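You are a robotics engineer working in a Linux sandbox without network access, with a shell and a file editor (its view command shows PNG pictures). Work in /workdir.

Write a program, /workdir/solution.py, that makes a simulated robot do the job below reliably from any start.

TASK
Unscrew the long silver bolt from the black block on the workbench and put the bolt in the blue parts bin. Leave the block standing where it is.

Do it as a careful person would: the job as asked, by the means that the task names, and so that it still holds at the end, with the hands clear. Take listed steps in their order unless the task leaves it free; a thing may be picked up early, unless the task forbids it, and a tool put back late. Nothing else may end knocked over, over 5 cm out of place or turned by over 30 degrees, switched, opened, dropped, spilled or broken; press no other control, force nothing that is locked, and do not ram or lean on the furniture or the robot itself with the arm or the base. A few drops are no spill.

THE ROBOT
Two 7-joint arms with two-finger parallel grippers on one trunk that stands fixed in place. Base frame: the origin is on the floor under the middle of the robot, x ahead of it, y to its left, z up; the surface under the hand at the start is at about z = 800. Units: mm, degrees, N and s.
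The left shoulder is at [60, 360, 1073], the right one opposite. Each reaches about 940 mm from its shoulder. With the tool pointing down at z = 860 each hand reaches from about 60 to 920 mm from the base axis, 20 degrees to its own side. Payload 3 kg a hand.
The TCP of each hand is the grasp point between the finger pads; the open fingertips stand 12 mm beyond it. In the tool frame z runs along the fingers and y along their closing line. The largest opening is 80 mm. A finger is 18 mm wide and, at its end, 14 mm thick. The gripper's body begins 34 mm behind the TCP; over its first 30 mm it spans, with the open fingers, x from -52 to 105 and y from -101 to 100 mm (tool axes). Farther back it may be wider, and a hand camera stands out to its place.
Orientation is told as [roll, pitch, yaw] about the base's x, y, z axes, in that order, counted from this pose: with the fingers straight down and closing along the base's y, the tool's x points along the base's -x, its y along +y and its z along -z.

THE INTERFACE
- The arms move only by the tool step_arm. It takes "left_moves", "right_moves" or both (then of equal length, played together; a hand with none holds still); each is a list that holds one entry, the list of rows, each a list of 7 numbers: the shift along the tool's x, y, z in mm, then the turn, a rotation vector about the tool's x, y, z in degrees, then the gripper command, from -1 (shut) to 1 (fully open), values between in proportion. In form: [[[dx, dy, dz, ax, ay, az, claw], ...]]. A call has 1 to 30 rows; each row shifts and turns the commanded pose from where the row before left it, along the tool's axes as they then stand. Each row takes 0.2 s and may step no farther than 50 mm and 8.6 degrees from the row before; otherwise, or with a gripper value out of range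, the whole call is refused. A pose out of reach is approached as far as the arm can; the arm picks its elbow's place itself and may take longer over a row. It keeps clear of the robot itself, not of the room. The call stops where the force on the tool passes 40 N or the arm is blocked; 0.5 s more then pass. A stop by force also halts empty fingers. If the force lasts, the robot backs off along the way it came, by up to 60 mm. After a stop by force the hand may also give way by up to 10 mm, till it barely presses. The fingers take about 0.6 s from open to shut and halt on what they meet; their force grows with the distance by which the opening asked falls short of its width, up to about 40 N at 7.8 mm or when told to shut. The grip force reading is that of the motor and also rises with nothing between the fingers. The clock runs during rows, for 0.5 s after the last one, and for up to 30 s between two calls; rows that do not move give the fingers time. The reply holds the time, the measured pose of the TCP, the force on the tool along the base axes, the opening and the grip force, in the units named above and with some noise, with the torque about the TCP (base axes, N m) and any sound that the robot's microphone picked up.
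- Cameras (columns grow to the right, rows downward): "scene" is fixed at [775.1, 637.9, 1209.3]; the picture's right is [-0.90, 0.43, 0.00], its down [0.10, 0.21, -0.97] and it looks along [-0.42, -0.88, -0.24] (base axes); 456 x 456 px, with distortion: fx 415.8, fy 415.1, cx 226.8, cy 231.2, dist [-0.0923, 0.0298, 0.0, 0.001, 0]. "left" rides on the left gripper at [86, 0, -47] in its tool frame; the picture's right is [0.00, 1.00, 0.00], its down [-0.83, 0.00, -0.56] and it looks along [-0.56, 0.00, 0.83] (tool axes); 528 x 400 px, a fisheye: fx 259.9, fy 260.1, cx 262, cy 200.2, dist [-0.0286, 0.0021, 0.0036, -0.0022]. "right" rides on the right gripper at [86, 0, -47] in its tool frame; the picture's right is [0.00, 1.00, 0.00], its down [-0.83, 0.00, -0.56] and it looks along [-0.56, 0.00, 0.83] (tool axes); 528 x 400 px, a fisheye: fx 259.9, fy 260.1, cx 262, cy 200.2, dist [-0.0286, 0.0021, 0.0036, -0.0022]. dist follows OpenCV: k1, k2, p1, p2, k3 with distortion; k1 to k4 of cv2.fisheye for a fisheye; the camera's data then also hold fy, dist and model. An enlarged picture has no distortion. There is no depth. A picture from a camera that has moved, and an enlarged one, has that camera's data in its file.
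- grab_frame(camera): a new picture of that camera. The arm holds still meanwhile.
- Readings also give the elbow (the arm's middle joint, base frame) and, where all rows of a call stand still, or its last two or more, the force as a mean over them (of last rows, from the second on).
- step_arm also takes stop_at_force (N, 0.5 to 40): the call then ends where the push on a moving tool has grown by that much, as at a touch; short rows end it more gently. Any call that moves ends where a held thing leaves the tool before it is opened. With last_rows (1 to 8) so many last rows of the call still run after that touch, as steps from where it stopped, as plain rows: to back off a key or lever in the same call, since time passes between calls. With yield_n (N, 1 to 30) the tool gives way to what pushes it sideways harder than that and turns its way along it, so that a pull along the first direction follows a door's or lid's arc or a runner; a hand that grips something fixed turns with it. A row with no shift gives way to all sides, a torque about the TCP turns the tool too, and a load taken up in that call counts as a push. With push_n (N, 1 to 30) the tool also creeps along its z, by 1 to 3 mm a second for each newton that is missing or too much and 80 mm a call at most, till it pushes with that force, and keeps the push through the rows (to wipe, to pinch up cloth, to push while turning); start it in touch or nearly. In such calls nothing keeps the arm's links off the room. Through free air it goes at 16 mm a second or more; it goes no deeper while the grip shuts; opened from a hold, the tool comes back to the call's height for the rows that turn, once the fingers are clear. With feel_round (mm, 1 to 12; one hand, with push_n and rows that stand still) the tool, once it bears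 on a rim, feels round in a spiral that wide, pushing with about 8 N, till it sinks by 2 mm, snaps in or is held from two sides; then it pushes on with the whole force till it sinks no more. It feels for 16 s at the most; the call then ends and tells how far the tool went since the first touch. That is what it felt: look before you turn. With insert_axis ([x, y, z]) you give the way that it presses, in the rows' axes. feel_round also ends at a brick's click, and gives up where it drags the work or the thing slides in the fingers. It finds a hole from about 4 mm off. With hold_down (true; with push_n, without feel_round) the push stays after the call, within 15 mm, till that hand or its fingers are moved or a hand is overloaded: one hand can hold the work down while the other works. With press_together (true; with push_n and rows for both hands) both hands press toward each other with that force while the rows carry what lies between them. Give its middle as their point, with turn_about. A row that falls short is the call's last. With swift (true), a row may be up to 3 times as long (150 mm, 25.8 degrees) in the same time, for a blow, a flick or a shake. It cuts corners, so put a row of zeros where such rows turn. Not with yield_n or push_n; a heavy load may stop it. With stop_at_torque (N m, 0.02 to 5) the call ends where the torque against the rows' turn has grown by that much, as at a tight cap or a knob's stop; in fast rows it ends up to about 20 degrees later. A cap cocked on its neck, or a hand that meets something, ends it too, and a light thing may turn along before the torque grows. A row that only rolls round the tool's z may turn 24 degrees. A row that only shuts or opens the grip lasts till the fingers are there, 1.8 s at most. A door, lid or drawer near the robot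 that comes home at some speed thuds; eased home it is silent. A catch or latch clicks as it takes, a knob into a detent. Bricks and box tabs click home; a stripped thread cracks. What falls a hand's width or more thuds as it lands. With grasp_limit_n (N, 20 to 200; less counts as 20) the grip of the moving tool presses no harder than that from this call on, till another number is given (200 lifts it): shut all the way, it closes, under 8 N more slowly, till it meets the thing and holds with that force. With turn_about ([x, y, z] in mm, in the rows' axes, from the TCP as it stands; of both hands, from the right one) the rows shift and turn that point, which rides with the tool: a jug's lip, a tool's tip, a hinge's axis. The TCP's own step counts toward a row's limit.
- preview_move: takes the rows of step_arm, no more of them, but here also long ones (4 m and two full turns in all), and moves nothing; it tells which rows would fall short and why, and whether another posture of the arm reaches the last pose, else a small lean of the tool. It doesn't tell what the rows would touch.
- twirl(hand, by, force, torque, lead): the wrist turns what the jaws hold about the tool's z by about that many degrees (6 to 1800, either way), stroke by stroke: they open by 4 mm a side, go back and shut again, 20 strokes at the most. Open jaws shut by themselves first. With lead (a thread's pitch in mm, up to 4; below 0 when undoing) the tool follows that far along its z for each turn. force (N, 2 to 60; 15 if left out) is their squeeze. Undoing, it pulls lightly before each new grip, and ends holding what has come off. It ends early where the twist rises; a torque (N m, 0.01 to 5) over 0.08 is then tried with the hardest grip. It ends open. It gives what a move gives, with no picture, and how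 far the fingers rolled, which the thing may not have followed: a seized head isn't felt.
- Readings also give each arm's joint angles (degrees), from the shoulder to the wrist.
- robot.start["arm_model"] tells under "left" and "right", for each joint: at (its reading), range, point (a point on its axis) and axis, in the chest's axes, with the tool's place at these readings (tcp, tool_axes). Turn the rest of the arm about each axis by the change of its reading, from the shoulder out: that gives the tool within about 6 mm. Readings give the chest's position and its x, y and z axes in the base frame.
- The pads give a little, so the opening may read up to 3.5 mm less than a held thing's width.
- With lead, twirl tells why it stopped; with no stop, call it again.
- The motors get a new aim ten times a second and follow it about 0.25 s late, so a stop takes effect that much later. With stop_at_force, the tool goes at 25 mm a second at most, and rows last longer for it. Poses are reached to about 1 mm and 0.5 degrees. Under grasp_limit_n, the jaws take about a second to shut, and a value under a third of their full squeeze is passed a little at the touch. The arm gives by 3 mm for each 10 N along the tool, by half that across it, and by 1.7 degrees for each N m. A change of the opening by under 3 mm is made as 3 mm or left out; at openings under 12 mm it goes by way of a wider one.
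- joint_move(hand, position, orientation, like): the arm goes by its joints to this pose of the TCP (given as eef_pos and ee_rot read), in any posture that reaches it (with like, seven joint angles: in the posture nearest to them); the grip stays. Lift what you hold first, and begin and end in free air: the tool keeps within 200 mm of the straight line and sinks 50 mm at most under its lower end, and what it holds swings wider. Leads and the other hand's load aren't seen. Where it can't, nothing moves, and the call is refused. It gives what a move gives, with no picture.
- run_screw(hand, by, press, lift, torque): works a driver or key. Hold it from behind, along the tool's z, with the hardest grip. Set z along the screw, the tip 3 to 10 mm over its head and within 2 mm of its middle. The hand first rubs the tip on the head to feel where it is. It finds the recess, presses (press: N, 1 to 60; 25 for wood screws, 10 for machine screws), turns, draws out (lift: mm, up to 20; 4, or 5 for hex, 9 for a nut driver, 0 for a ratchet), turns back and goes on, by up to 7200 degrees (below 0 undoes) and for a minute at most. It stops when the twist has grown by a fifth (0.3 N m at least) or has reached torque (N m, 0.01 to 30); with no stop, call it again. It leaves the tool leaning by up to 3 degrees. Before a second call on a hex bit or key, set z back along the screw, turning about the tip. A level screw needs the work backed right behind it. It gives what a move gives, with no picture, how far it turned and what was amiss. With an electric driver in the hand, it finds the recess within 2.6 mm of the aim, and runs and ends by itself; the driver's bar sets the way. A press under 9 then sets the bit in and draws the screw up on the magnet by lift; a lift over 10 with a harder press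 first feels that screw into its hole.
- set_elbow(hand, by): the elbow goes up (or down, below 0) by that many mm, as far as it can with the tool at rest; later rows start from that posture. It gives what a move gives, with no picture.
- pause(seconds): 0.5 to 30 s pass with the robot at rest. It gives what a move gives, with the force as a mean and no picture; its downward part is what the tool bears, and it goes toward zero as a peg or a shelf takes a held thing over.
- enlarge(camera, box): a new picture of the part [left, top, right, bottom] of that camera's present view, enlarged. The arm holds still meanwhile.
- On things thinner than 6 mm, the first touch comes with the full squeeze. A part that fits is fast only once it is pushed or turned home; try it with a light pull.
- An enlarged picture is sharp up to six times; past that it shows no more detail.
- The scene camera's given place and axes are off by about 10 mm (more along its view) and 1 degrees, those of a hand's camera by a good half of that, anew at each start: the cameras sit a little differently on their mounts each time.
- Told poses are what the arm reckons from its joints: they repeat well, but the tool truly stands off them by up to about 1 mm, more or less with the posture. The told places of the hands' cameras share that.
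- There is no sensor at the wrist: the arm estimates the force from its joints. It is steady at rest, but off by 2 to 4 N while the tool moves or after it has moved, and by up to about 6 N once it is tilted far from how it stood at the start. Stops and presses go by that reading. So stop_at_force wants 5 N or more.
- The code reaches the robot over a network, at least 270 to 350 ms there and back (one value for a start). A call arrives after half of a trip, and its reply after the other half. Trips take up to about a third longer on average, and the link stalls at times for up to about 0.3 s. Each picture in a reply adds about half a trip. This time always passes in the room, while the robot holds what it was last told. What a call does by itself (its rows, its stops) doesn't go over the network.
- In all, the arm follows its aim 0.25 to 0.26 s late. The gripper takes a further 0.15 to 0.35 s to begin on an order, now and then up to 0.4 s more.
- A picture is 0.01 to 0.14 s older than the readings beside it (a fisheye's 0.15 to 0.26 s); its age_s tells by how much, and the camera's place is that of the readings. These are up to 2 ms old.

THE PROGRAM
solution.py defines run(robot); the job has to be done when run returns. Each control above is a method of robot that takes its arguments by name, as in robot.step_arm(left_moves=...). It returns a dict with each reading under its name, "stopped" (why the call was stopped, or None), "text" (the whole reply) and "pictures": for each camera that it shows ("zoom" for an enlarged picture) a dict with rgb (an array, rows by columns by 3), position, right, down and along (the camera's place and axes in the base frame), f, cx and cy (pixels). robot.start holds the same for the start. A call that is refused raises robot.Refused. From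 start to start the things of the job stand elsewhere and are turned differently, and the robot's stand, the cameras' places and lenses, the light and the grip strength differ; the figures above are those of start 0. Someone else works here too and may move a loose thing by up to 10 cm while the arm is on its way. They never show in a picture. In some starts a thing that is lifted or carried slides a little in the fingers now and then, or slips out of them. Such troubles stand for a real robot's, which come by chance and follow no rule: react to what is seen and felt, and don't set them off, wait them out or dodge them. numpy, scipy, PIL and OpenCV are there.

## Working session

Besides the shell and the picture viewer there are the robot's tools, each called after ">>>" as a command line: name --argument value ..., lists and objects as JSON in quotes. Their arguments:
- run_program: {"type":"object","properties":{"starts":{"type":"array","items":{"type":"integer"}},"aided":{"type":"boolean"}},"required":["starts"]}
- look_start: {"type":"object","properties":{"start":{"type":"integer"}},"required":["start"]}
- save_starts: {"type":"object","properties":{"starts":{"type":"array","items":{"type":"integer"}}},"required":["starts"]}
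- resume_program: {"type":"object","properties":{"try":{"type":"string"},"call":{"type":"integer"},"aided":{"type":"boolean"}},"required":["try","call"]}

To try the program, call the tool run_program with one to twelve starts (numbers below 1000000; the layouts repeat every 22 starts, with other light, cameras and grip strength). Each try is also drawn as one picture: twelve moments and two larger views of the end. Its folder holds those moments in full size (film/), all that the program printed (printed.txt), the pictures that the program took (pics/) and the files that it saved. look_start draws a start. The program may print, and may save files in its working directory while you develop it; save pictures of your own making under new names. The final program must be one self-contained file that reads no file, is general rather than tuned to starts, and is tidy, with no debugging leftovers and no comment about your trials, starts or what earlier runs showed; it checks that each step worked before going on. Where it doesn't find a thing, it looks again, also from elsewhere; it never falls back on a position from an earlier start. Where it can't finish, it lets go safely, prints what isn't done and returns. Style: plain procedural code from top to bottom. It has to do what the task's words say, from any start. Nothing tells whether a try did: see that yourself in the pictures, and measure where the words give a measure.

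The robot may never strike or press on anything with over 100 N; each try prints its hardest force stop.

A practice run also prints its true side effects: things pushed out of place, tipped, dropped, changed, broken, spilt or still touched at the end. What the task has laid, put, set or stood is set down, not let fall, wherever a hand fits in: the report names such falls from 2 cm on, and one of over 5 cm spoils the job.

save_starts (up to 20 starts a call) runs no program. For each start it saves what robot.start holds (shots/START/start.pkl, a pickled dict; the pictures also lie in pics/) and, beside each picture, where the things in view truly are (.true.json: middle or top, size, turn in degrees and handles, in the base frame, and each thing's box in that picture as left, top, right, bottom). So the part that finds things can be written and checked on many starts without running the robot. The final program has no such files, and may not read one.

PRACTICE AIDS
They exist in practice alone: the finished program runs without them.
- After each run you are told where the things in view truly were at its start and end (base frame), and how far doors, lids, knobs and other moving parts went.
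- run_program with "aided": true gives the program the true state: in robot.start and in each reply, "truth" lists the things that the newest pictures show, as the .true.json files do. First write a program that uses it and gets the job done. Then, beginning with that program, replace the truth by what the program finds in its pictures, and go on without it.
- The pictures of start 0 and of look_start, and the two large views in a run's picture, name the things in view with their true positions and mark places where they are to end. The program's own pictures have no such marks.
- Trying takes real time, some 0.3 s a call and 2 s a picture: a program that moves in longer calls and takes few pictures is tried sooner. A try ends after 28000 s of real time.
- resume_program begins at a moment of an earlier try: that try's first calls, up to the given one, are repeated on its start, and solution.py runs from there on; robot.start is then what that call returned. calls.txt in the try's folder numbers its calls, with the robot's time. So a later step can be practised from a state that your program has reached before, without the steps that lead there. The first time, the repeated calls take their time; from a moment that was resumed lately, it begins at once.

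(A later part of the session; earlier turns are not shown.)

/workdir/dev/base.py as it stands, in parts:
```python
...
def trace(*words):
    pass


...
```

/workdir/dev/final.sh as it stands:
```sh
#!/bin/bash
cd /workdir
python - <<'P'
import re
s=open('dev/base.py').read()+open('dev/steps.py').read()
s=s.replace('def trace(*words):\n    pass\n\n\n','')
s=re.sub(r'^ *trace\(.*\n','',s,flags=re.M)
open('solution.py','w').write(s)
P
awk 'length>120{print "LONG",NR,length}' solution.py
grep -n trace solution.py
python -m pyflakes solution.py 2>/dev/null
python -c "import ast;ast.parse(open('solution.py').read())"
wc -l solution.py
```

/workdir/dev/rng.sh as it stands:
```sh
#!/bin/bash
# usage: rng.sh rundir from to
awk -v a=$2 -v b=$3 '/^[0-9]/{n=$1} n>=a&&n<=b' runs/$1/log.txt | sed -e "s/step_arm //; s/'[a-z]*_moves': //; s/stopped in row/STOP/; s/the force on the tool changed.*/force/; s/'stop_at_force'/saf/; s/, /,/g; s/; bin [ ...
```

```bash
cd /workdir && dev/rng.sh 022_start12 147 171 | cut -c1-200; echo; dev/rng.sh 022_start17 191 211 | cut -c1-420
```

```text
147 grab_frame r {}
   T bolt [464,83,890] y29 t0; block [471,100,834] y-90 t0
   # blobs []
   # FOUND None
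148 370.5 r {12} [471.6,99.2,1039.8] [-0.3,0.1,-0.2] F [-0.2,0.7,-0.6] o 0.0 26.8
149 grab_frame r {}
   T bolt [464,83,890] y29 t0; block [471,100,834] y-90 t0
   # fit 8 [471.0,100.1,90.0] 2.7
150 377.8 r {30} [413.5,43.9,998.6] [0.1,0.3,-154.8] F [1.6,0.0,0.6] o 0.0 26.2
151 379.1 r {2} [408.8,40.4,995.1] [0.1,0.3,-140.9] F [1.4,0.2,-0.6] o 0.0 26.4
152 enlarge r {'box': [191,0,331,140]}
   T bolt [464,83,890] y29 t0; block [471,100,834] y-90 t0
   # head [-0.045,-0.126,0.1,-27.724,0.01]
153 380.6 r {1} [404.6,24.5,994.8] [0.0,0.3,-141.0] F [-1.1,-0.1,-0.4] o 0.0 26.7
154 enlarge r {'box': [190,0,330,140]}
   T bolt [464,83,890] y29 t0; block [471,100,834] y-90 t0
   # head [-0.014,-0.009,0.091,-0.703,0.895]
155 385.6 r {18} [445.2,165.5,994.6] [-0.1,0.1,99.0] F [-1.2,0.0,-1.4] o 0.0 26.8
156 enlarge r {'box': [192,0,332,140]}
   T bolt [464,83,890] y29 t0; block [471,100,834] y-90 t0
   # head [-0.011,-0.001,0.092,-0.852,0.885]
157 391.4 r {18} [548.2,59.1,994.3] [0.2,0.0,-20.7] F [-0.8,-0.9,-0.1] o 0.0 26.9
158 enlarge r {'box': [191,0,331,140]}
   T bolt [464,83,890] y29 t0; block [471,100,834] y-90 t0
   # head [-0.012,0.0,0.092,-1.068,0.89]
   # located [465.1,82.8,-0.1,-0.1] 0.16 [914.5,915.7,913.8]
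159 393.3 r {3} [548.1,59.2,994.4] [0.2,0.0,-20.6] F [-0.9,-0.9,-0.1] o 0.0 26.2
160 394.8 r {3} [465.7,82.7,971.4] [-0.2,0.0,-0.9] F [0.3,0.3,0.4] o 0.0 26.7
161 396.6 r {1,saf: 8} [465.6,83.5,944.8] [-0.3,0.2,-1.0] F [0.9,-0.2,0.7] o 0.0 26.2
162 400.7 r {27,saf: 5} [465.4,83.7,926.2] [-0.3,0.2,-1.0] F [0.0,1.4,-1.1] o 0.0 26.4   STOP 16 (right hand): force
   # top 914.2
163 401.8 r {1} [465.3,83.7,936.0] [-0.3,0.2,-1.1] F [0.4,1.6,-1.9] o 0.0 26.6
164 403.6 r {3} [465.3,83.8,936.2] [-0.3,0.2,-1.1] F [0.3,1.6,-2.0] o 21.8 0.1
165 405.3 r {1,saf: 8} [465.2,83.1,914.9] [-0.2,0.2,-1.1] F [0.0,-0.2,-1.2] o 21.8 0.1
166 407.1 r {3} [465.2,83.0,915.1] [-0.1,0.2,-1.1] F [0.1,-0.6,-1.1] o 9.8 34.0
167 grab_frame r {}
   T bolt [464,83,890] y28 t0; block [471,100,834] y-90 t0
168 408.6 r {1} [465.3,83.4,929.3] [-0.3,0.1,-1.1] F [0.9,0.7,-1.5] o 9.8 33.4
169 grab_frame r {}
   T bolt [464,83,905] y28 t0; block [467,94,834] y-77 t0
   # likeness 0.6770243
170 410.2 r {1} [465.1,82.9,943.6] [-0.2,0.2,-1.1] F [1.4,-0.6,-0.5] o 9.8 34.0
171 414.2 r {13} [542.8,-77.7,942.3] [-0.1,-0.1,74.8] F [-0.9,0.0,0.2] o 0.0 26.4
   # DROP [543.0,-78.0,942.0,-0.0,-0.0,75.0]

191 431.9 r {8} [785.5,-76.1,943.6] [-0.2,0.0,173.4] F [-1.2,-0.9,0.4] o 5.0 27.1
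192 grab_frame r {}
   T bolt [783,-76,934] y86 t87; block [465,149,834] y-88 t0
   # fit 16 [831.2,-80.8,-6.6] 2.9
   # release [0.0,-20.0] 832.3 [18.0,-15.0,-7.0] 14.2
193 434.7 r {26} [793.5,-82.5,943.2] [3.9,-3.3,132.1] F [-1.0,-1.1,0.0] o 5.0 27.2    ['right hand out of reach,approached as far as the arm
194 435.7 r {20} [792.7,-83.0,942.7] [4.3,-3.4,128.6] F [-0.1,-0.4,-0.4] o 5.0 26.9    ['right hand out of reach,approached as far as the ar
195 436.7 r {20} [792.1,-84.4,943.0] [4.6,-3.9,125.1] F [-0.1,-0.9,0.2] o 5.0 26.5    ['right hand out of reach,approached as far as the arm
196 438.7 r {5} [754.6,-98.0,1080.2] [4.8,-3.9,125.1] F [-1.1,-1.5,-0.5] o 5.0 26.8
197 443.9 r {19} [829.4,-100.4,942.8] [17.9,-15.2,-6.5] F [-0.4,-0.8,0.1] o 5.0 27.2
198 448.4 r {3,saf: 8} [828.8,-100.4,850.5] [17.9,-15.2,-6.5] F [1.2,-1.1,1.8] o 5.0 27.1
199 453.4 r {21,saf: 5} [829.7,-100.5,829.9] [17.9,-15.2,-6.5] F [0.5,-1.7,1.6] o 5.0 26.5
200 455.5 r {3} [829.7,-100.5,830.0] [17.9,-15.2,-6.5] F [0.5,-1.8,1.7] o 13.0 0.1
201 458.3 r {10} [830.5,-100.9,849.7] [17.9,-15.2,-6.5] F [0.4,-1.2,0.3] o 13.0 0.0
202 459.7 r {3} [831.3,-101.0,941.8] [17.8,-15.1,-6.5] F [0.3,-1.1,0.0] o 13.0 0.1
203 462.8 r {26} [812.8,-92.3,942.3] [11.2,-9.4,62.5] F [0.4,-1.2,0.6] o 13.0 0.1    ['right hand out of reach,approached as far as the arm 
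204 463.8 r {16} [810.0,-92.8,942.6] [10.5,-8.9,66.1] F [0.4,-0.7,0.6] o 13.0 0.1    ['right hand out of reach,approached as far as the arm 
205 464.8 r {16} [807.0,-92.4,942.1] [10.5,-8.9,69.1] F [1.0,-0.6,0.7] o 13.0 0.0    ['right hand out of reach,approached as far as the arm 
206 466.8 r {5} [768.9,-103.4,1078.4] [10.5,-8.9,69.0] F [-0.1,0.0,-0.4] o 13.0 0.1
207 469.8 joint_move r {'position': [769.3472988097576,-82.28649839171268,1080.0],'orientation': [0.0,0.0,173.39203274363018],'like': [14.2,
208 471.4 r {4} [786.3,-76.0,944.0] [0.1,0.0,173.4] F [-0.3,-1.2,1.1] o 13.0 0.0
209 grab_frame r {}
   T bolt [828,-110,807] y72 t87; block [465,149,834] y-88 t0
   # fit 16 [831.0,-80.8,-6.5] 3.4
   # in bin [238.5]
210 473.5 r {4} [777.2,-79.4,1050.2] [0.0,0.0,173.4] F [-1.5,-1.6,0.3] o 13.0 0.1
```

```bash
cd /workdir && (cat dev/base.py dev/steps.py; echo "PRESS=1"; cat dev/log.py) > solution.py
```

```text
(no output)
```

>>> run_program --starts '[0,8]' --aided true

```text
start 0: the program ran to its end; ended at 344 s after 128 calls; force stops 0; side effects: none; picture: runs/023_start0/film.png
truly, at the start (base frame, mm): long bolt middle [463.0, 82.0, 880.0], turned -90.0 degrees; parts bin middle [654.0, -297.0, 838.0], turned 27.0 degrees; test block middle [470.0, 100.0, 834.0], turned -90.0 degrees; dowel pin middle [522.0, -479.0, 831.0], turned -90.0 degrees; dowel pin middle [522.0, -507.0, 831.0], turned -90.0 degrees; dowel pin middle [522.0, -535.0, 831.0], turned -90.0 degrees; vise release button middle [816.0, 127.0, 848.0], slid to -0.0 (shut 0.0, open 6.0); pin rack middle [522.0, -535.0, 811.0], turned -90.0 degrees; parts bin middle [664.0, -490.0, 838.0], turned -90.0 degrees; medium bolt middle [652.0, -477.0, 807.0],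 turned -8.0 degrees; short bolt middle [671.0, -480.0, 814.0], turned -139.0 degrees; vise jaw middle [864.0, 196.0, 833.0], slid to 61.6 (shut 0.0, open 97.0)
truly, at the end (base frame, mm): long bolt middle [652.0, -307.0, 807.0], turned 121.0 degrees; parts bin middle [654.0, -297.0, 838.0], turned 27.0 degrees; parts bin middle [664.0, -490.0, 838.0], turned -90.0 degrees; short bolt middle [671.0, -480.0, 814.0], turned -139.0 degrees; short bolt middle [675.0, -478.0, 807.0], turned -123.0 degrees; medium bolt middle [652.0, -477.0, 807.0], turned -8.0 degrees; medium bolt middle [682.0, -484.0, 807.0], turned -124.0 degrees; short bolt middle [693.0, -497.0, 807.0], turned 131.0 degrees; medium bolt middle [714.0, -503.0, 807.0], turned -179.0 degrees; medium bolt middle [691.0, -513.0, 810.0], turned 48.0 degrees; dowel pin middle [522.0, -479.0, 831.0], turned -90.0 degrees; dowel pin middle [522.0, -507.0, 831.0], turned -90.0 degrees; hex nut middle [870.0, -508.0, 816.0], turned -90.0 degrees; dowel pin middle [522.0, -535.0, 831.0], turned -90.0 degrees; pin rack middle [522.0, -535.0, 811.0], turned -90.0 degrees; vise handle middle [864.0, 14.0, 847.0], turned to 0.0 degrees (shut 0.0, open 360.0)
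truly, parts that move: vise release button slides from 0 (shut) to 6 (open) mm: -0 at the start, -0 to -0 on the way, -0 at the end; vise jaw slides from 0 (shut) to 97 (open) mm: 61.6 at the start, 61.6 to 61.6 on the way, 61.6 at the end; vise handle turns from 0 (shut) to 360 (open) degrees: 0 at the start, 0 to 0 on the way, 0 at the end; silver housing bushing slides from 0 (shut) to 12 (open) mm: 0 at the start, 0 to 0 on the way, 0 at the end

start 8: the program ran to its end; ended at 324 s after 120 calls; force stops 0; side effects: none; picture: runs/023_start8/film.png
truly, at the start (base frame, mm): long bolt middle [463.0, 32.0, 880.0], turned -90.0 degrees; parts bin middle [497.0, -237.0, 838.0], turned 51.0 degrees; test block middle [470.0, 50.0, 834.0], turned -90.0 degrees; dowel pin middle [522.0, -529.0, 831.0], turned -90.0 degrees; dowel pin middle [522.0, -557.0, 831.0], turned -90.0 degrees; vise release button middle [816.0, 77.0, 848.0], slid to -0.0 (shut 0.0, open 6.0); dowel pin middle [522.0, -585.0, 831.0], turned -90.0 degrees; pin rack middle [522.0, -585.0, 811.0], turned -90.0 degrees; parts bin middle [664.0, -540.0, 838.0], turned -90.0 degrees; medium bolt middle [652.0, -527.0, 807.0], turned -8.0 degrees
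truly, at the end (base frame, mm): long bolt middle [499.0, -252.0, 807.0], turned 135.0 degrees; parts bin middle [497.0, -237.0, 838.0], turned 51.0 degrees; test block middle [467.0, 50.0, 834.0], turned -84.0 degrees; dowel pin middle [522.0, -529.0, 831.0], turned -90.0 degrees; dowel pin middle [522.0, -557.0, 831.0], turned -90.0 degrees; parts bin middle [664.0, -540.0, 838.0], turned -90.0 degrees; vise handle middle [864.0, -36.0, 847.0], turned to 0.0 degrees (shut 0.0, open 360.0); dowel pin middle [522.0, -585.0, 831.0], turned -90.0 degrees; pin rack middle [522.0, -585.0, 811.0], turned -90.0 degrees
truly, parts that move: vise release button slides from 0 (shut) to 6 (open) mm: -0 at the start, -0 to -0 on the way, -0 at the end; vise handle turns from 0 (shut) to 360 (open) degrees: 0 at the start, 0 to 0 on the way, 0 at the end; vise jaw slides from 0 (shut) to 97 (open) mm: 61.6 at the start, 61.6 to 61.6 on the way, 61.6 at the end
```

```bash
cd /workdir && grep -h "# stroke" runs/023_start0/log.txt | awk '{printf "%s/%s ",$4,$5}'; echo; grep -h "# stroke" runs/023_start8/log.txt | awk '{printf "%s/%s ",$4,$5}'; echo; grep "push_n" runs/023_start8/log.txt | head -4 | cut -c1-220
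```

```text
905.7/-6 906.0/-2 906.6/-2 906.9/-2 907.3/-2 909.4/-2 909.0/-2 911.5/0 912.1/-2 912.9/1 913.4/0 913.5/1 913.9/1 915.7/1 
906.6/3 907.0/-3 907.2/-3 909.1/-5 909.2/-4 909.9/-5 912.1/-3 912.9/2 913.9/-3 914.3/4 914.8/2 915.5/5 915.7/4 
29 57.0 step_arm r {'right_moves': 29, 'push_n': 1} [461.6, 31.9, 906.6] [0.1, 0.0, 179.7] F [-0.7, -1.0, 1.4] o 10.1 22.5 j7 -118.9    
34 73.7 step_arm r {'right_moves': 29, 'push_n': 1} [461.1, 31.4, 907.0] [0.1, -0.2, -120.3] F [-1.8, 0.5, 1.4] o 10.1 22.5 j7 -174.0    
40 93.3 step_arm r {'right_moves': 29, 'push_n': 1} [461.8, 31.8, 907.2] [0.0, -0.1, -120.3] F [0.4, 0.0, 2.3] o 10.1 23.0 j7 -174.7    
47 114.0 step_arm r {'right_moves': 29, 'push_n': 1} [461.2, 31.7, 909.1] [0.1, -0.2, -120.1] F [-1.5, -1.3, 0.8] o 10.1 22.9 j7 -175.7    
```

```bash
cd /workdir && cat > dev/t_turn.py <<'E'
_play = play
_st = {"n": 0}
def play(arm, steps, **limits):
    if "push_n" in limits:
        _st["n"] += 1
        if _st["n"] in (1, 4):
            steps = np.array(steps, float)[5:]
            k = len(steps) if _st["n"] == 1 else 5
            _play(arm, [[0,0,-3,0,0,0]]*2 + [np.zeros(6)]*2 + [s*[1,1,1,1,1,.8] for s in steps[:k]] + [steps[0]*.8]*(k//4) + [np.zeros(6)]*2 + [[0,0,3,0,0,0]]*2)
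            trace("INJECTED turn")
            if k < len(steps):
                return _play(arm, [np.zeros(6)]*5 + list(steps[k:]), **limits)
            return None
    return _play(arm, steps, **limits)
E
(cat dev/base.py dev/steps.py dev/t_turn.py dev/log.py) > solution.py
```

```text
(no output)
```

>>> run_program --starts '[0,3]' --aided true

```text
start 0: the program ran to its end; ended at 384 s after 150 calls; force stops 0; side effects: none; picture: runs/024_start0/film.png
truly, at the start (base frame, mm): long bolt middle [463.0, 82.0, 880.0], turned -90.0 degrees; parts bin middle [654.0, -297.0, 838.0], turned 27.0 degrees; test block middle [470.0, 100.0, 834.0], turned -90.0 degrees; dowel pin middle [522.0, -479.0, 831.0], turned -90.0 degrees; dowel pin middle [522.0, -507.0, 831.0], turned -90.0 degrees; dowel pin middle [522.0, -535.0, 831.0], turned -90.0 degrees; vise release button middle [816.0, 127.0, 848.0], slid to -0.0 (shut 0.0, open 6.0); pin rack middle [522.0, -535.0, 811.0], turned -90.0 degrees; parts bin middle [664.0, -490.0, 838.0], turned -90.0 degrees; medium bolt middle [652.0, -477.0, 807.0], turned -8.0 degrees; short bolt middle [671.0, -480.0, 814.0], turned -139.0 degrees; vise jaw middle [864.0, 196.0, 833.0], slid to 61.6 (shut 0.0, open 97.0)
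truly, at the end (base frame, mm): long bolt middle [668.0, -294.0, 807.0], turned -125.0 degrees; parts bin middle [654.0, -297.0, 838.0], turned 27.0 degrees; parts bin middle [664.0, -490.0, 838.0], turned -90.0 degrees; short bolt middle [671.0, -480.0, 814.0], turned -139.0 degrees; short bolt middle [675.0, -478.0, 807.0], turned -123.0 degrees; medium bolt middle [652.0, -477.0, 807.0], turned -8.0 degrees; medium bolt middle [682.0, -484.0, 807.0], turned -124.0 degrees; short bolt middle [693.0, -497.0, 807.0], turned 131.0 degrees; medium bolt middle [714.0, -503.0, 807.0], turned -179.0 degrees; medium bolt middle [691.0, -513.0, 810.0], turned 48.0 degrees; dowel pin middle [522.0, -479.0, 831.0], turned -90.0 degrees; dowel pin middle [522.0, -507.0, 831.0], turned -90.0 degrees; hex nut middle [870.0, -508.0, 816.0], turned -90.0 degrees; dowel pin middle [522.0, -535.0, 831.0], turned -90.0 degrees; pin rack middle [522.0, -535.0, 811.0], turned -90.0 degrees; vise handle middle [864.0, 14.0, 847.0], turned to 0.0 degrees (shut 0.0, open 360.0)
truly, parts that move: vise release button slides from 0 (shut) to 6 (open) mm: -0 at the start, -0 to -0 on the way, -0 at the end; vise jaw slides from 0 (shut) to 97 (open) mm: 61.6 at the start, 61.6 to 61.6 on the way, 61.6 at the end; vise handle turns from 0 (shut) to 360 (open) degrees: 0 at the start, 0 to 0 on the way, 0 at the end; silver housing bushing slides from 0 (shut) to 12 (open) mm: 0 at the start, 0 to 0 on the way, 0 at the end

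start 3: the program ran to its end; ended at 406 s after 155 calls; force stops 0; side effects: none; picture: runs/024_start3/film.png
truly, at the start (base frame, mm): long bolt middle [463.0, 82.0, 880.0], turned -90.0 degrees; parts bin middle [379.0, -33.0, 838.0], turned 24.0 degrees; test block middle [470.0, 100.0, 834.0], turned -90.0 degrees; vise release button middle [816.0, 127.0, 848.0], slid to -0.0 (shut 0.0, open 6.0); vise handle middle [864.0, 14.0, 847.0], turned to 0.0 degrees (shut 0.0, open 360.0); vise jaw middle [864.0, 196.0, 833.0], slid to 61.6 (shut 0.0, open 97.0)
truly, at the end (base frame, mm): long bolt middle [384.0, -37.0, 807.0], turned -158.0 degrees; parts bin middle [379.0, -33.0, 838.0], turned 24.0 degrees; test block middle [471.0, 98.0, 834.0], turned -92.0 degrees; dowel pin middle [522.0, -479.0, 831.0], turned -90.0 degrees; dowel pin middle [522.0, -507.0, 831.0], turned -90.0 degrees; dowel pin middle [522.0, -535.0, 831.0], turned -90.0 degrees; pin rack middle [522.0, -535.0, 811.0], turned -90.0 degrees; silver housing bushing middle [520.0, -680.0, 829.0], slid to 0.0 (shut 0.0, open 12.0)
truly, parts that move: vise release button slides from 0 (shut) to 6 (open) mm: -0 at the start, -0 to -0 on the way, -0 at the end; vise handle turns from 0 (shut) to 360 (open) degrees: 0 at the start, 0 to 0 on the way, 0 at the end; vise jaw slides from 0 (shut) to 97 (open) mm: 61.6 at the start, 61.6 to 61.6 on the way, 61.6 at the end; silver housing bushing slides from 0 (shut) to 12 (open) mm: 0 at the start, 0 to 0 on the way, 0 at the end
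```

```bash
cd /workdir && for s in 0 3; do grep -h -E "# stroke|INJECTED|^   T" runs/024_start$s/log.txt | awk '/INJ/{f=1} f' | sed -E 's/.*(block \[[^]]*\] y-?[0-9]+).*/\1/' | head -16 | tr '\n' '|'; echo; echo; done
```

```text
   # INJECTED turn|block [452, 99, 834] y-35|   # stroke 60 905.5 61|block [473, 99, 834] y-96|   # stroke 60 905.5 -9|block [472, 99, 834] y-96|   # stroke 240 905.7 -14|   # INJECTED turn|block [461, 101, 834] y-63|   # stroke 240 906.4 25|block [470, 100, 834] y-91|   # stroke 240 907.4 1|block [470, 100, 834] y-91|   # stroke 240 908.9 -3|block [470, 100, 834] y-91|   # stroke 240 909.1 -1|

   # INJECTED turn|block [453, 65, 834] y84|   # stroke 180 905.5 169|block [468, 99, 834] y-84|   # stroke 180 905.3 5|block [468, 99, 834] y-84|   # stroke 240 905.6 4|   # INJECTED turn|block [456, 100, 834] y-47|   # stroke 240 906.4 44|block [471, 99, 834] y-91|   # stroke 60 906.7 -5|block [471, 99, 834] y-91|   # stroke 240 907.6 -3|block [471, 99, 834] y-91|   # stroke 240 908.3 -2|
```

```bash
cd /workdir && dev/final.sh && cmp solution.py dev/final_v1.py && echo same
```

```text
817 solution.py
same
```

>>> run_program --starts '[1006,1007,1008,1009,1010,1011,1012,1013,1014,1015,1016,1017]'

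```text
start 1006: the program ran to its end; ended at 334 s after 135 calls; force stops 0; side effects: none; picture: runs/025_start1006/film.png
truly, at the start (base frame, mm): long bolt middle [463.0, 82.0, 880.0], turned -90.0 degrees; parts bin middle [764.0, -31.0, 838.0], turned 13.0 degrees; test block middle [470.0, 100.0, 834.0], turned -90.0 degrees; vise release button middle [816.0, 127.0, 848.0], slid to -0.0 (shut 0.0, open 6.0); vise jaw middle [864.0, 196.0, 833.0], slid to 61.6 (shut 0.0, open 97.0); dowel pin middle [522.0, -479.0, 831.0], turned -90.0 degrees
truly, at the end (base frame, mm): long bolt middle [792.0, -26.0, 807.0], turned -57.0 degrees; parts bin middle [764.0, -31.0, 838.0], turned 13.0 degrees; vise handle middle [864.0, 14.0, 847.0], turned to 0.0 degrees (shut 0.0, open 360.0); vise release button middle [816.0, 127.0, 848.0], slid to -0.0 (shut 0.0, open 6.0); vise jaw middle [864.0, 196.0, 833.0], slid to 61.6 (shut 0.0, open 97.0); test block middle [470.0, 99.0, 834.0], turned -91.0 degrees
truly, parts that move: vise release button slides from 0 (shut) to 6 (open) mm: -0 at the start, -0 to -0 on the way, -0 at the end; vise jaw slides from 0 (shut) to 97 (open) mm: 61.6 at the start, 61.6 to 61.6 on the way, 61.6 at the end; vise handle turns from 0 (shut) to 360 (open) degrees: 0 at the start, 0 to 0 on the way, 0 at the end

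start 1007: the program ran to its end; ended at 352 s after 136 calls; force stops 0; side effects: none; picture: runs/025_start1007/film.png
truly, at the start (base frame, mm): long bolt middle [463.0, 132.0, 880.0], turned -90.0 degrees; parts bin middle [827.0, -79.0, 838.0], turned -7.0 degrees; test block middle [470.0, 150.0, 834.0], turned -90.0 degrees; medium bolt middle [643.0, -401.0, 807.0], turned -76.0 degrees; medium bolt middle [683.0, -408.0, 807.0], turned -112.0 degrees; dowel pin middle [522.0, -429.0, 831.0], turned -90.0 degrees; parts bin middle [664.0, -440.0, 838.0], turned -90.0 degrees; short bolt middle [671.0, -430.0, 814.0], turned -139.0 degrees; medium bolt middle [652.0, -427.0, 807.0], turned -8.0 degrees; short bolt middle [675.0, -428.0, 807.0], turned -123.0 degrees; medium bolt middle [682.0, -434.0, 807.0], turned -124.0 degrees; dowel pin middle [522.0, -457.0, 831.0], turned -90.0 degrees; short bolt middle [693.0, -447.0, 807.0], turned 131.0 degrees; medium bolt middle [691.0, -463.0, 810.0], turned 48.0 degrees; medium bolt middle [714.0, -453.0, 807.0], turned -179.0 degrees; dowel pin middle [522.0, -485.0, 831.0], turned -90.0 degrees
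truly, at the end (base frame, mm): long bolt middle [833.0, -96.0, 807.0], turned 83.0 degrees; parts bin middle [827.0, -79.0, 838.0], turned -7.0 degrees; vise handle middle [864.0, 64.0, 847.0], turned to 0.0 degrees (shut 0.0, open 360.0); vise release button middle [816.0, 177.0, 848.0], slid to -0.0 (shut 0.0, open 6.0); vise jaw middle [864.0, 246.0, 833.0], slid to 61.6 (shut 0.0, open 97.0); medium bolt middle [683.0, -408.0, 807.0], turned -112.0 degrees; medium bolt middle [643.0, -401.0, 807.0], turned -76.0 degrees; short bolt middle [671.0, -430.0, 814.0], turned -139.0 degrees; parts bin middle [664.0, -440.0, 838.0], turned -90.0 degrees; test block middle [472.0, 152.0, 834.0], turned -92.0 degrees; short bolt middle [675.0, -428.0, 807.0], turned -123.0 degrees; medium bolt middle [682.0, -434.0, 807.0], turned -124.0 degrees; medium bolt middle [652.0, -427.0, 807.0], turned -8.0 degrees; short bolt middle [693.0, -447.0, 807.0], turned 131.0 degrees; medium bolt middle [714.0, -453.0, 807.0], turned -179.0 degrees
truly, parts that move: vise release button slides from 0 (shut) to 6 (open) mm: -0 at the start, -0 to -0 on the way, -0 at the end; vise handle turns from 0 (shut) to 360 (open) degrees: 0 at the start, 0 to 0 on the way, 0 at the end; vise jaw slides from 0 (shut) to 97 (open) mm: 61.6 at the start, 61.6 to 61.6 on the way, 61.6 at the end

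start 1008: the program ran to its end; ended at 354 s after 137 calls; force stops 0; side effects: none; picture: runs/025_start1008/film.png
truly, at the start (base frame, mm): long bolt middle [462.0, 82.0, 880.0], turned -90.0 degrees; parts bin middle [505.0, -134.0, 838.0], turned -153.0 degrees; vise release button middle [815.0, 127.0, 848.0], slid to -0.0 (shut 0.0, open 6.0); test block middle [470.0, 100.0, 834.0], turned -90.0 degrees; vise jaw middle [864.0, 196.0, 833.0], slid to 61.6 (shut 0.0, open 97.0); dowel pin middle [522.0, -479.0, 831.0], turned -90.0 degrees; parts bin middle [664.0, -490.0, 838.0], turned -90.0 degrees; vise handle middle [864.0, 14.0, 847.0], turned to 0.0 degrees (shut 0.0, open 360.0); short bolt middle [671.0, -480.0, 814.0], turned -139.0 degrees; medium bolt middle [652.0, -476.0, 807.0], turned -8.0 degrees; dowel pin middle [522.0, -507.0, 831.0], turned -90.0 degrees; short bolt middle [675.0, -478.0, 807.0], turned -123.0 degrees; medium bolt middle [683.0, -484.0, 807.0], turned -124.0 degrees; short bolt middle [694.0, -497.0, 807.0], turned 131.0 degrees; dowel pin middle [522.0, -535.0, 831.0], turned -90.0 degrees; medium bolt middle [691.0, -513.0, 810.0], turned 48.0 degrees
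truly, at the end (base frame, mm): long bolt middle [487.0, -135.0, 807.0], turned 125.0 degrees; parts bin middle [505.0, -134.0, 838.0], turned -153.0 degrees; test block middle [470.0, 100.0, 834.0], turned -90.0 degrees; vise handle middle [864.0, 14.0, 847.0], turned to 0.0 degrees (shut 0.0, open 360.0); vise release button middle [815.0, 127.0, 848.0], slid to -0.0 (shut 0.0, open 6.0); dowel pin middle [522.0, -479.0, 831.0], turned -90.0 degrees
truly, parts that move: vise release button slides from 0 (shut) to 6 (open) mm: -0 at the start, -0 to -0 on the way, -0 at the end; vise jaw slides from 0 (shut) to 97 (open) mm: 61.6 at the start, 61.6 to 61.6 on the way, 61.6 at the end; vise handle turns from 0 (shut) to 360 (open) degrees: 0 at the start, 0 to 0 on the way, 0 at the end

start 1009: the program ran to its end; ended at 347 s after 131 calls; force stops 0; side effects: none; picture: runs/025_start1009/film.png
truly, at the start (base frame, mm): long bolt middle [512.0, 82.0, 880.0], turned -90.0 degrees; parts bin middle [677.0, -154.0, 838.0], turned -7.0 degrees; test block middle [520.0, 100.0, 834.0], turned -90.0 degrees; vise release button middle [865.0, 127.0, 848.0], slid to -0.0 (shut 0.0, open 6.0); dowel pin middle [572.0, -479.0, 831.0], turned -90.0 degrees; dowel pin middle [572.0, -507.0, 831.0], turned -90.0 degrees; parts bin middle [714.0, -490.0, 838.0], turned -90.0 degrees; short bolt middle [721.0, -480.0, 814.0], turned -139.0 degrees; medium bolt middle [702.0, -476.0, 807.0], turned -8.0 degrees; dowel pin middle [572.0, -535.0, 831.0], turned -90.0 degrees; medium bolt middle [733.0, -484.0, 807.0], turned -124.0 degrees; vise jaw middle [914.0, 196.0, 833.0], slid to 61.6 (shut 0.0, open 97.0)
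truly, at the end (base frame, mm): long bolt middle [665.0, -161.0, 807.0], turned 90.0 degrees; parts bin middle [677.0, -154.0, 838.0], turned -7.0 degrees; vise handle middle [914.0, 14.0, 847.0], turned to 0.0 degrees (shut 0.0, open 360.0); vise release button middle [865.0, 127.0, 848.0], slid to -0.0 (shut 0.0, open 6.0); test block middle [520.0, 100.0, 834.0], turned -90.0 degrees; parts bin middle [714.0, -490.0, 838.0], turned -90.0 degrees; dowel pin middle [572.0, -479.0, 831.0], turned -90.0 degrees; dowel pin middle [572.0, -507.0, 831.0], turned -90.0 degrees
truly, parts that move: vise release button slides from 0 (shut) to 6 (open) mm: -0 at the start, -0 to -0 on the way, -0 at the end; vise jaw slides from 0 (shut) to 97 (open) mm: 61.6 at the start, 61.6 to 61.6 on the way, 61.6 at the end; vise handle turns from 0 (shut) to 360 (open) degrees: 0 at the start, 0 to 0 on the way, 0 at the end

start 1010: the program ran to its end; ended at 448 s after 183 calls; force stops 0; side effects: block black was pushed out of place; picture: runs/025_start1010/film.png
truly, at the start (base frame, mm): long bolt middle [463.0, 132.0, 880.0], turned -90.0 degrees; parts bin middle [602.0, -94.0, 838.0], turned 159.0 degrees; dowel pin middle [522.0, -429.0, 831.0], turned -90.0 degrees; dowel pin middle [522.0, -457.0, 831.0], turned -90.0 degrees; test block middle [470.0, 150.0, 834.0], turned -90.0 degrees; parts bin middle [664.0, -440.0, 838.0], turned -90.0 degrees; dowel pin middle [522.0, -485.0, 831.0], turned -90.0 degrees; medium bolt middle [652.0, -427.0, 807.0], turned -8.0 degrees; short bolt middle [671.0, -430.0, 814.0], turned -139.0 degrees; medium bolt middle [682.0, -434.0, 807.0], turned -124.0 degrees; pin rack middle [522.0, -485.0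, 811.0], turned -90.0 degrees; medium bolt middle [691.0, -463.0, 810.0], turned 48.0 degrees; medium bolt middle [714.0, -453.0, 807.0], turned -179.0 degrees; parts bin middle [664.0, -560.0, 838.0], turned -90.0 degrees; small nut middle [618.0, -560.0, 810.0], turned -75.0 degrees
truly, at the end (base frame, mm): long bolt middle [390.0, 299.0, 804.0], turned 49.0 degrees; parts bin middle [602.0, -94.0, 838.0], turned 159.0 degrees; test block middle [446.0, 136.0, 834.0], turned 21.0 degrees
truly, parts that move: vise release button slides from 0 (shut) to 6 (open) mm: -0 at the start, -0 to -0 on the way, -0 at the end; vise handle turns from 0 (shut) to 360 (open) degrees: 0 at the start, 0 to 0 on the way, 0 at the end; vise jaw slides from 0 (shut) to 97 (open) mm: 61.6 at the start, 61.6 to 61.6 on the way, 61.6 at the end; silver housing bushing slides from 0 (shut) to 12 (open) mm: 0 at the start, 0 to 0 on the way, 0 at the end; red housing bushing slides from 0 (shut) to 12 (open) mm: 0 at the start, 0 to 0 on the way, 0 at the end
Not done: the bolt isn't in the blue bin, because the bolt couldn't be found or turned out.

start 1011: the program ran to its end; ended at 344 s after 131 calls; force stops 0; side effects: none; picture: runs/025_start1011/film.png
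truly, at the start (base frame, mm): long bolt middle [462.0, 32.0, 880.0], turned -90.0 degrees; parts bin middle [558.0, -202.0, 838.0], turned 179.0 degrees; test block middle [470.0, 50.0, 834.0], turned -90.0 degrees; dowel pin middle [522.0, -529.0, 831.0], turned -90.0 degrees; dowel pin middle [522.0, -557.0, 831.0], turned -90.0 degrees; dowel pin middle [522.0, -585.0, 831.0], turned -90.0 degrees
truly, at the end (base frame, mm): long bolt middle [582.0, -193.0, 807.0], turned -106.0 degrees; parts bin middle [558.0, -202.0, 838.0], turned 179.0 degrees; test block middle [471.0, 52.0, 834.0], turned -90.0 degrees; vise handle middle [864.0, -36.0, 847.0], turned to 0.0 degrees (shut 0.0, open 360.0); dowel pin middle [522.0, -529.0, 831.0], turned -90.0 degrees; vise release button middle [815.0, 77.0, 848.0], slid to -0.0 (shut 0.0, open 6.0); parts bin middle [664.0, -540.0, 838.0], turned -90.0 degrees; dowel pin middle [522.0, -557.0, 831.0], turned -90.0 degrees
truly, parts that move: vise release button slides from 0 (shut) to 6 (open) mm: -0 at the start, -0 to -0 on the way, -0 at the end; vise jaw slides from 0 (shut) to 97 (open) mm: 61.6 at the start, 61.6 to 61.6 on the way, 61.6 at the end; vise handle turns from 0 (shut) to 360 (open) degrees: 0 at the start, 0 to 0 on the way, 0 at the end

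start 1012: the program ran to its end; ended at 377 s after 144 calls; force stops 0; side effects: none; picture: runs/025_start1012/film.png
truly, at the start (base frame, mm): long bolt middle [463.0, 82.0, 880.0], turned -90.0 degrees; parts bin middle [654.0, -297.0, 838.0], turned 27.0 degrees; test block middle [470.0, 100.0, 834.0], turned -90.0 degrees; dowel pin middle [522.0, -479.0, 831.0], turned -90.0 degrees; dowel pin middle [522.0, -507.0, 831.0], turned -90.0 degrees; dowel pin middle [522.0, -535.0, 831.0], turned -90.0 degrees; pin rack middle [522.0, -535.0, 811.0], turned -90.0 degrees; parts bin middle [664.0, -490.0, 838.0], turned -90.0 degrees; short bolt middle [671.0, -480.0, 814.0], turned -139.0 degrees
truly, at the end (base frame, mm): long bolt middle [653.0, -303.0, 807.0], turned -153.0 degrees; parts bin middle [654.0, -297.0, 838.0], turned 27.0 degrees; parts bin middle [664.0, -490.0, 838.0], turned -90.0 degrees; short bolt middle [671.0, -480.0, 814.0], turned -139.0 degrees; short bolt middle [675.0, -478.0, 807.0], turned -123.0 degrees; medium bolt middle [652.0, -477.0, 807.0], turned -8.0 degrees; medium bolt middle [682.0, -484.0, 807.0], turned -124.0 degrees; short bolt middle [693.0, -497.0, 807.0], turned 131.0 degrees; medium bolt middle [714.0, -503.0, 807.0], turned -179.0 degrees; medium bolt middle [691.0, -513.0, 810.0], turned 48.0 degrees; dowel pin middle [522.0, -479.0, 831.0], turned -90.0 degrees; dowel pin middle [522.0, -507.0, 831.0], turned -90.0 degrees; hex nut middle [870.0, -508.0, 816.0], turned -90.0 degrees; dowel pin middle [522.0, -535.0, 831.0], turned -90.0 degrees; pin rack middle [522.0, -535.0, 811.0], turned -90.0 degrees; vise handle middle [864.0, 14.0, 847.0], turned to 0.0 degrees (shut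 0.0, open 360.0)
truly, parts that move: vise release button slides from 0 (shut) to 6 (open) mm: -0 at the start, -0 to -0 on the way, -0 at the end; vise jaw slides from 0 (shut) to 97 (open) mm: 61.6 at the start, 61.6 to 61.6 on the way, 61.6 at the end; vise handle turns from 0 (shut) to 360 (open) degrees: 0 at the start, 0 to 0 on the way, 0 at the end; silver housing bushing slides from 0 (shut) to 12 (open) mm: 0 at the start, 0 to 0 on the way, 0 at the end

start 1013: the program ran to its end; ended at 346 s after 138 calls; force stops 0; side effects: none; picture: runs/025_start1013/film.png
truly, at the start (base frame, mm): long bolt middle [512.0, 82.0, 880.0], turned -90.0 degrees; parts bin middle [708.0, -212.0, 838.0], turned -116.0 degrees; test block middle [520.0, 100.0, 834.0], turned -90.0 degrees; dowel pin middle [572.0, -479.0, 831.0], turned -90.0 degrees
truly, at the end (base frame, mm): long bolt middle [722.0, -201.0, 807.0], turned -167.0 degrees; parts bin middle [708.0, -212.0, 838.0], turned -116.0 degrees; vise handle middle [914.0, 14.0, 847.0], turned to 0.0 degrees (shut 0.0, open 360.0); parts bin middle [714.0, -490.0, 838.0], turned -90.0 degrees; vise release button middle [865.0, 127.0, 848.0], slid to -0.0 (shut 0.0, open 6.0); dowel pin middle [572.0, -479.0, 831.0], turned -90.0 degrees; test block middle [520.0, 101.0, 834.0], turned -90.0 degrees; dowel pin middle [572.0, -507.0, 831.0], turned -90.0 degrees
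truly, parts that move: vise release button slides from 0 (shut) to 6 (open) mm: -0 at the start, -0 to -0 on the way, -0 at the end; vise handle turns from 0 (shut) to 360 (open) degrees: 0 at the start, 0 to 0 on the way, 0 at the end; vise jaw slides from 0 (shut) to 97 (open) mm: 61.6 at the start, 61.6 to 61.6 on the way, 61.6 at the end

start 1014: the program ran to its end; ended at 367 s after 140 calls; force stops 0; side effects: none; picture: runs/025_start1014/film.png
truly, at the start (base frame, mm): long bolt middle [463.0, 132.0, 880.0], turned -90.0 degrees; parts bin middle [586.0, -221.0, 838.0], turned -66.0 degrees; test block middle [470.0, 150.0, 834.0], turned -90.0 degrees; vise release button middle [816.0, 177.0, 848.0], slid to -0.0 (shut 0.0, open 6.0); dowel pin middle [522.0, -429.0, 831.0], turned -90.0 degrees; dowel pin middle [522.0, -457.0, 831.0], turned -90.0 degrees; parts bin middle [664.0, -440.0, 838.0], turned -90.0 degrees; dowel pin middle [522.0, -485.0, 831.0], turned -90.0 degrees; vise handle middle [864.0, 64.0, 847.0], turned to 0.0 degrees (shut 0.0, open 360.0); short bolt middle [671.0, -430.0, 814.0], turned -139.0 degrees; medium bolt middle [652.0, -427.0, 807.0], turned -8.0 degrees; vise jaw middle [864.0, 246.0, 833.0], slid to 61.6 (shut 0.0, open 97.0); medium bolt middle [682.0, -434.0, 807.0], turned -124.0 degrees; pin rack middle [522.0, -485.0, 811.0], turned -90.0 degrees; medium bolt middle [691.0, -463.0, 810.0], turned 48.0 degrees; medium bolt middle [714.0, -453.0, 807.0], turned -179.0 degrees
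truly, at the end (base frame, mm): long bolt middle [584.0, -208.0, 807.0], turned 158.0 degrees; parts bin middle [587.0, -221.0, 838.0], turned -66.0 degrees; dowel pin middle [522.0, -429.0, 831.0], turned -90.0 degrees; parts bin middle [664.0, -440.0, 838.0], turned -90.0 degrees; dowel pin middle [522.0, -457.0, 831.0], turned -90.0 degrees; short bolt middle [671.0, -430.0, 814.0], turned -139.0 degrees; medium bolt middle [652.0, -427.0, 807.0], turned -8.0 degrees; short bolt middle [675.0, -428.0, 807.0], turned -123.0 degrees; medium bolt middle [682.0, -434.0, 807.0], turned -124.0 degrees; dowel pin middle [522.0, -485.0, 831.0], turned -90.0 degrees; pin rack middle [522.0, -485.0, 811.0], turned -90.0 degrees; test block middle [470.0, 150.0, 834.0], turned -92.0 degrees; vise handle middle [864.0, 64.0, 847.0], turned to 0.0 degrees (shut 0.0, open 360.0)
truly, parts that move: vise release button slides from 0 (shut) to 6 (open) mm: -0 at the start, -0 to -0 on the way, -0 at the end; vise handle turns from 0 (shut) to 360 (open) degrees: 0 at the start, 0 to 0 on the way, 0 at the end; vise jaw slides from 0 (shut) to 97 (open) mm: 61.6 at the start, 61.6 to 61.6 on the way, 61.6 at the end; silver housing bushing slides from 0 (shut) to 12 (open) mm: 0 at the start, 0 to 0 on the way, 0 at the end

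start 1015: the program ran to its end; ended at 354 s after 138 calls; force stops 0; side effects: none; picture: runs/025_start1015/film.png
truly, at the start (base frame, mm): long bolt middle [463.0, 82.0, 880.0], turned -90.0 degrees; parts bin middle [379.0, -33.0, 838.0], turned 24.0 degrees; test block middle [470.0, 100.0, 834.0], turned -90.0 degrees; dowel pin middle [522.0, -479.0, 831.0], turned -90.0 degrees; vise release button middle [816.0, 127.0, 848.0], slid to -0.0 (shut 0.0, open 6.0); parts bin middle [664.0, -490.0, 838.0], turned -90.0 degrees; dowel pin middle [522.0, -507.0, 831.0], turned -90.0 degrees; dowel pin middle [522.0, -535.0, 831.0], turned -90.0 degrees
truly, at the end (base frame, mm): long bolt middle [384.0, -37.0, 807.0], turned 23.0 degrees; parts bin middle [379.0, -33.0, 838.0], turned 24.0 degrees; test block middle [470.0, 99.0, 834.0], turned -90.0 degrees; dowel pin middle [522.0, -479.0, 831.0], turned -90.0 degrees; dowel pin middle [522.0, -507.0, 831.0], turned -90.0 degrees; dowel pin middle [522.0, -535.0, 831.0], turned -90.0 degrees; pin rack middle [522.0, -535.0, 811.0], turned -90.0 degrees; silver housing bushing middle [520.0, -680.0, 829.0], slid to 0.0 (shut 0.0, open 12.0); bearing housing middle [520.0, -680.0, 812.0], turned -90.0 degrees
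truly, parts that move: vise release button slides from 0 (shut) to 6 (open) mm: -0 at the start, -0 to -0 on the way, -0 at the end; silver housing bushing slides from 0 (shut) to 12 (open) mm: 0 at the start, 0 to 0 on the way, 0 at the end; vise handle turns from 0 (shut) to 360 (open) degrees: 0 at the start, 0 to 0 on the way, 0 at the end; vise jaw slides from 0 (shut) to 97 (open) mm: 61.6 at the start, 61.6 to 61.6 on the way, 61.6 at the end

start 1016: the program ran to its end; ended at 348 s after 131 calls; force stops 0; side effects: none; picture: runs/025_start1016/film.png
truly, at the start (base frame, mm): long bolt middle [462.0, 132.0, 880.0], turned -90.0 degrees; parts bin middle [672.0, 35.0, 838.0], turned 174.0 degrees; test block middle [470.0, 150.0, 834.0], turned -90.0 degrees; dowel pin middle [522.0, -429.0, 831.0], turned -90.0 degrees; vise release button middle [815.0, 177.0, 848.0], slid to -0.0 (shut 0.0, open 6.0)
truly, at the end (base frame, mm): long bolt middle [648.0, 30.0, 807.0], turned 133.0 degrees; parts bin middle [672.0, 36.0, 838.0], turned 174.0 degrees; vise handle middle [864.0, 64.0, 847.0], turned to 0.0 degrees (shut 0.0, open 360.0); vise release button middle [815.0, 177.0, 848.0], slid to -0.0 (shut 0.0, open 6.0); vise jaw middle [864.0, 246.0, 833.0], slid to 61.6 (shut 0.0, open 97.0); test block middle [470.0, 150.0, 834.0], turned -89.0 degrees; dowel pin middle [522.0, -485.0, 831.0], turned -90.0 degrees; dowel pin middle [522.0, -457.0, 831.0], turned -90.0 degrees; dowel pin middle [522.0, -429.0, 831.0], turned -90.0 degrees; pin rack middle [522.0, -485.0, 811.0], turned -90.0 degrees; silver housing bushing middle [520.0, -630.0, 829.0], slid to 0.0 (shut 0.0, open 12.0); bearing housing middle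 [520.0, -630.0, 812.0], turned -90.0 degrees; red housing bushing middle [520.0, -695.0, 829.0], slid to 0.0 (shut 0.0, open 12.0)
truly, parts that move: vise release button slides from 0 (shut) to 6 (open) mm: -0 at the start, -0 to -0 on the way, -0 at the end; silver housing bushing slides from 0 (shut) to 12 (open) mm: 0 at the start, 0 to 0 on the way, 0 at the end; red housing bushing slides from 0 (shut) to 12 (open) mm: 0 at the start, 0 to 0 on the way, 0 at the end; vise handle turns from 0 (shut) to 360 (open) degrees: 0 at the start, 0 to 0 on the way, 0 at the end; vise jaw slides from 0 (shut) to 97 (open) mm: 61.6 at the start, 61.6 to 61.6 on the way, 61.6 at the end

start 1017: the program ran to its end; ended at 327 s after 127 calls; force stops 0; side effects: none; picture: runs/025_start1017/film.png
truly, at the start (base frame, mm): long bolt middle [463.0, 82.0, 880.0], turned -90.0 degrees; parts bin middle [661.0, -7.0, 838.0], turned -25.0 degrees; test block middle [470.0, 100.0, 834.0], turned -90.0 degrees; vise release button middle [816.0, 127.0, 848.0], slid to -0.0 (shut 0.0, open 6.0); vise handle middle [864.0, 14.0, 847.0], turned to 0.0 degrees (shut 0.0, open 360.0); vise jaw middle [864.0, 196.0, 833.0], slid to 61.6 (shut 0.0, open 97.0)
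truly, at the end (base frame, mm): long bolt middle [646.0, 7.0, 807.0], turned -164.0 degrees; parts bin middle [661.0, -7.0, 838.0], turned -25.0 degrees; vise handle middle [864.0, 14.0, 847.0], turned to 0.0 degrees (shut 0.0, open 360.0); vise release button middle [816.0, 127.0, 848.0], slid to -0.0 (shut 0.0, open 6.0); test block middle [470.0, 100.0, 834.0], turned -91.0 degrees; vise jaw middle [864.0, 196.0, 833.0], slid to 61.6 (shut 0.0, open 97.0)
truly, parts that move: vise release button slides from 0 (shut) to 6 (open) mm: -0 at the start, -0 to -0 on the way, -0 at the end; vise handle turns from 0 (shut) to 360 (open) degrees: 0 at the start, 0 to 0 on the way, 0 at the end; vise jaw slides from 0 (shut) to 97 (open) mm: 61.6 at the start, 61.6 to 61.6 on the way, 61.6 at the end
```

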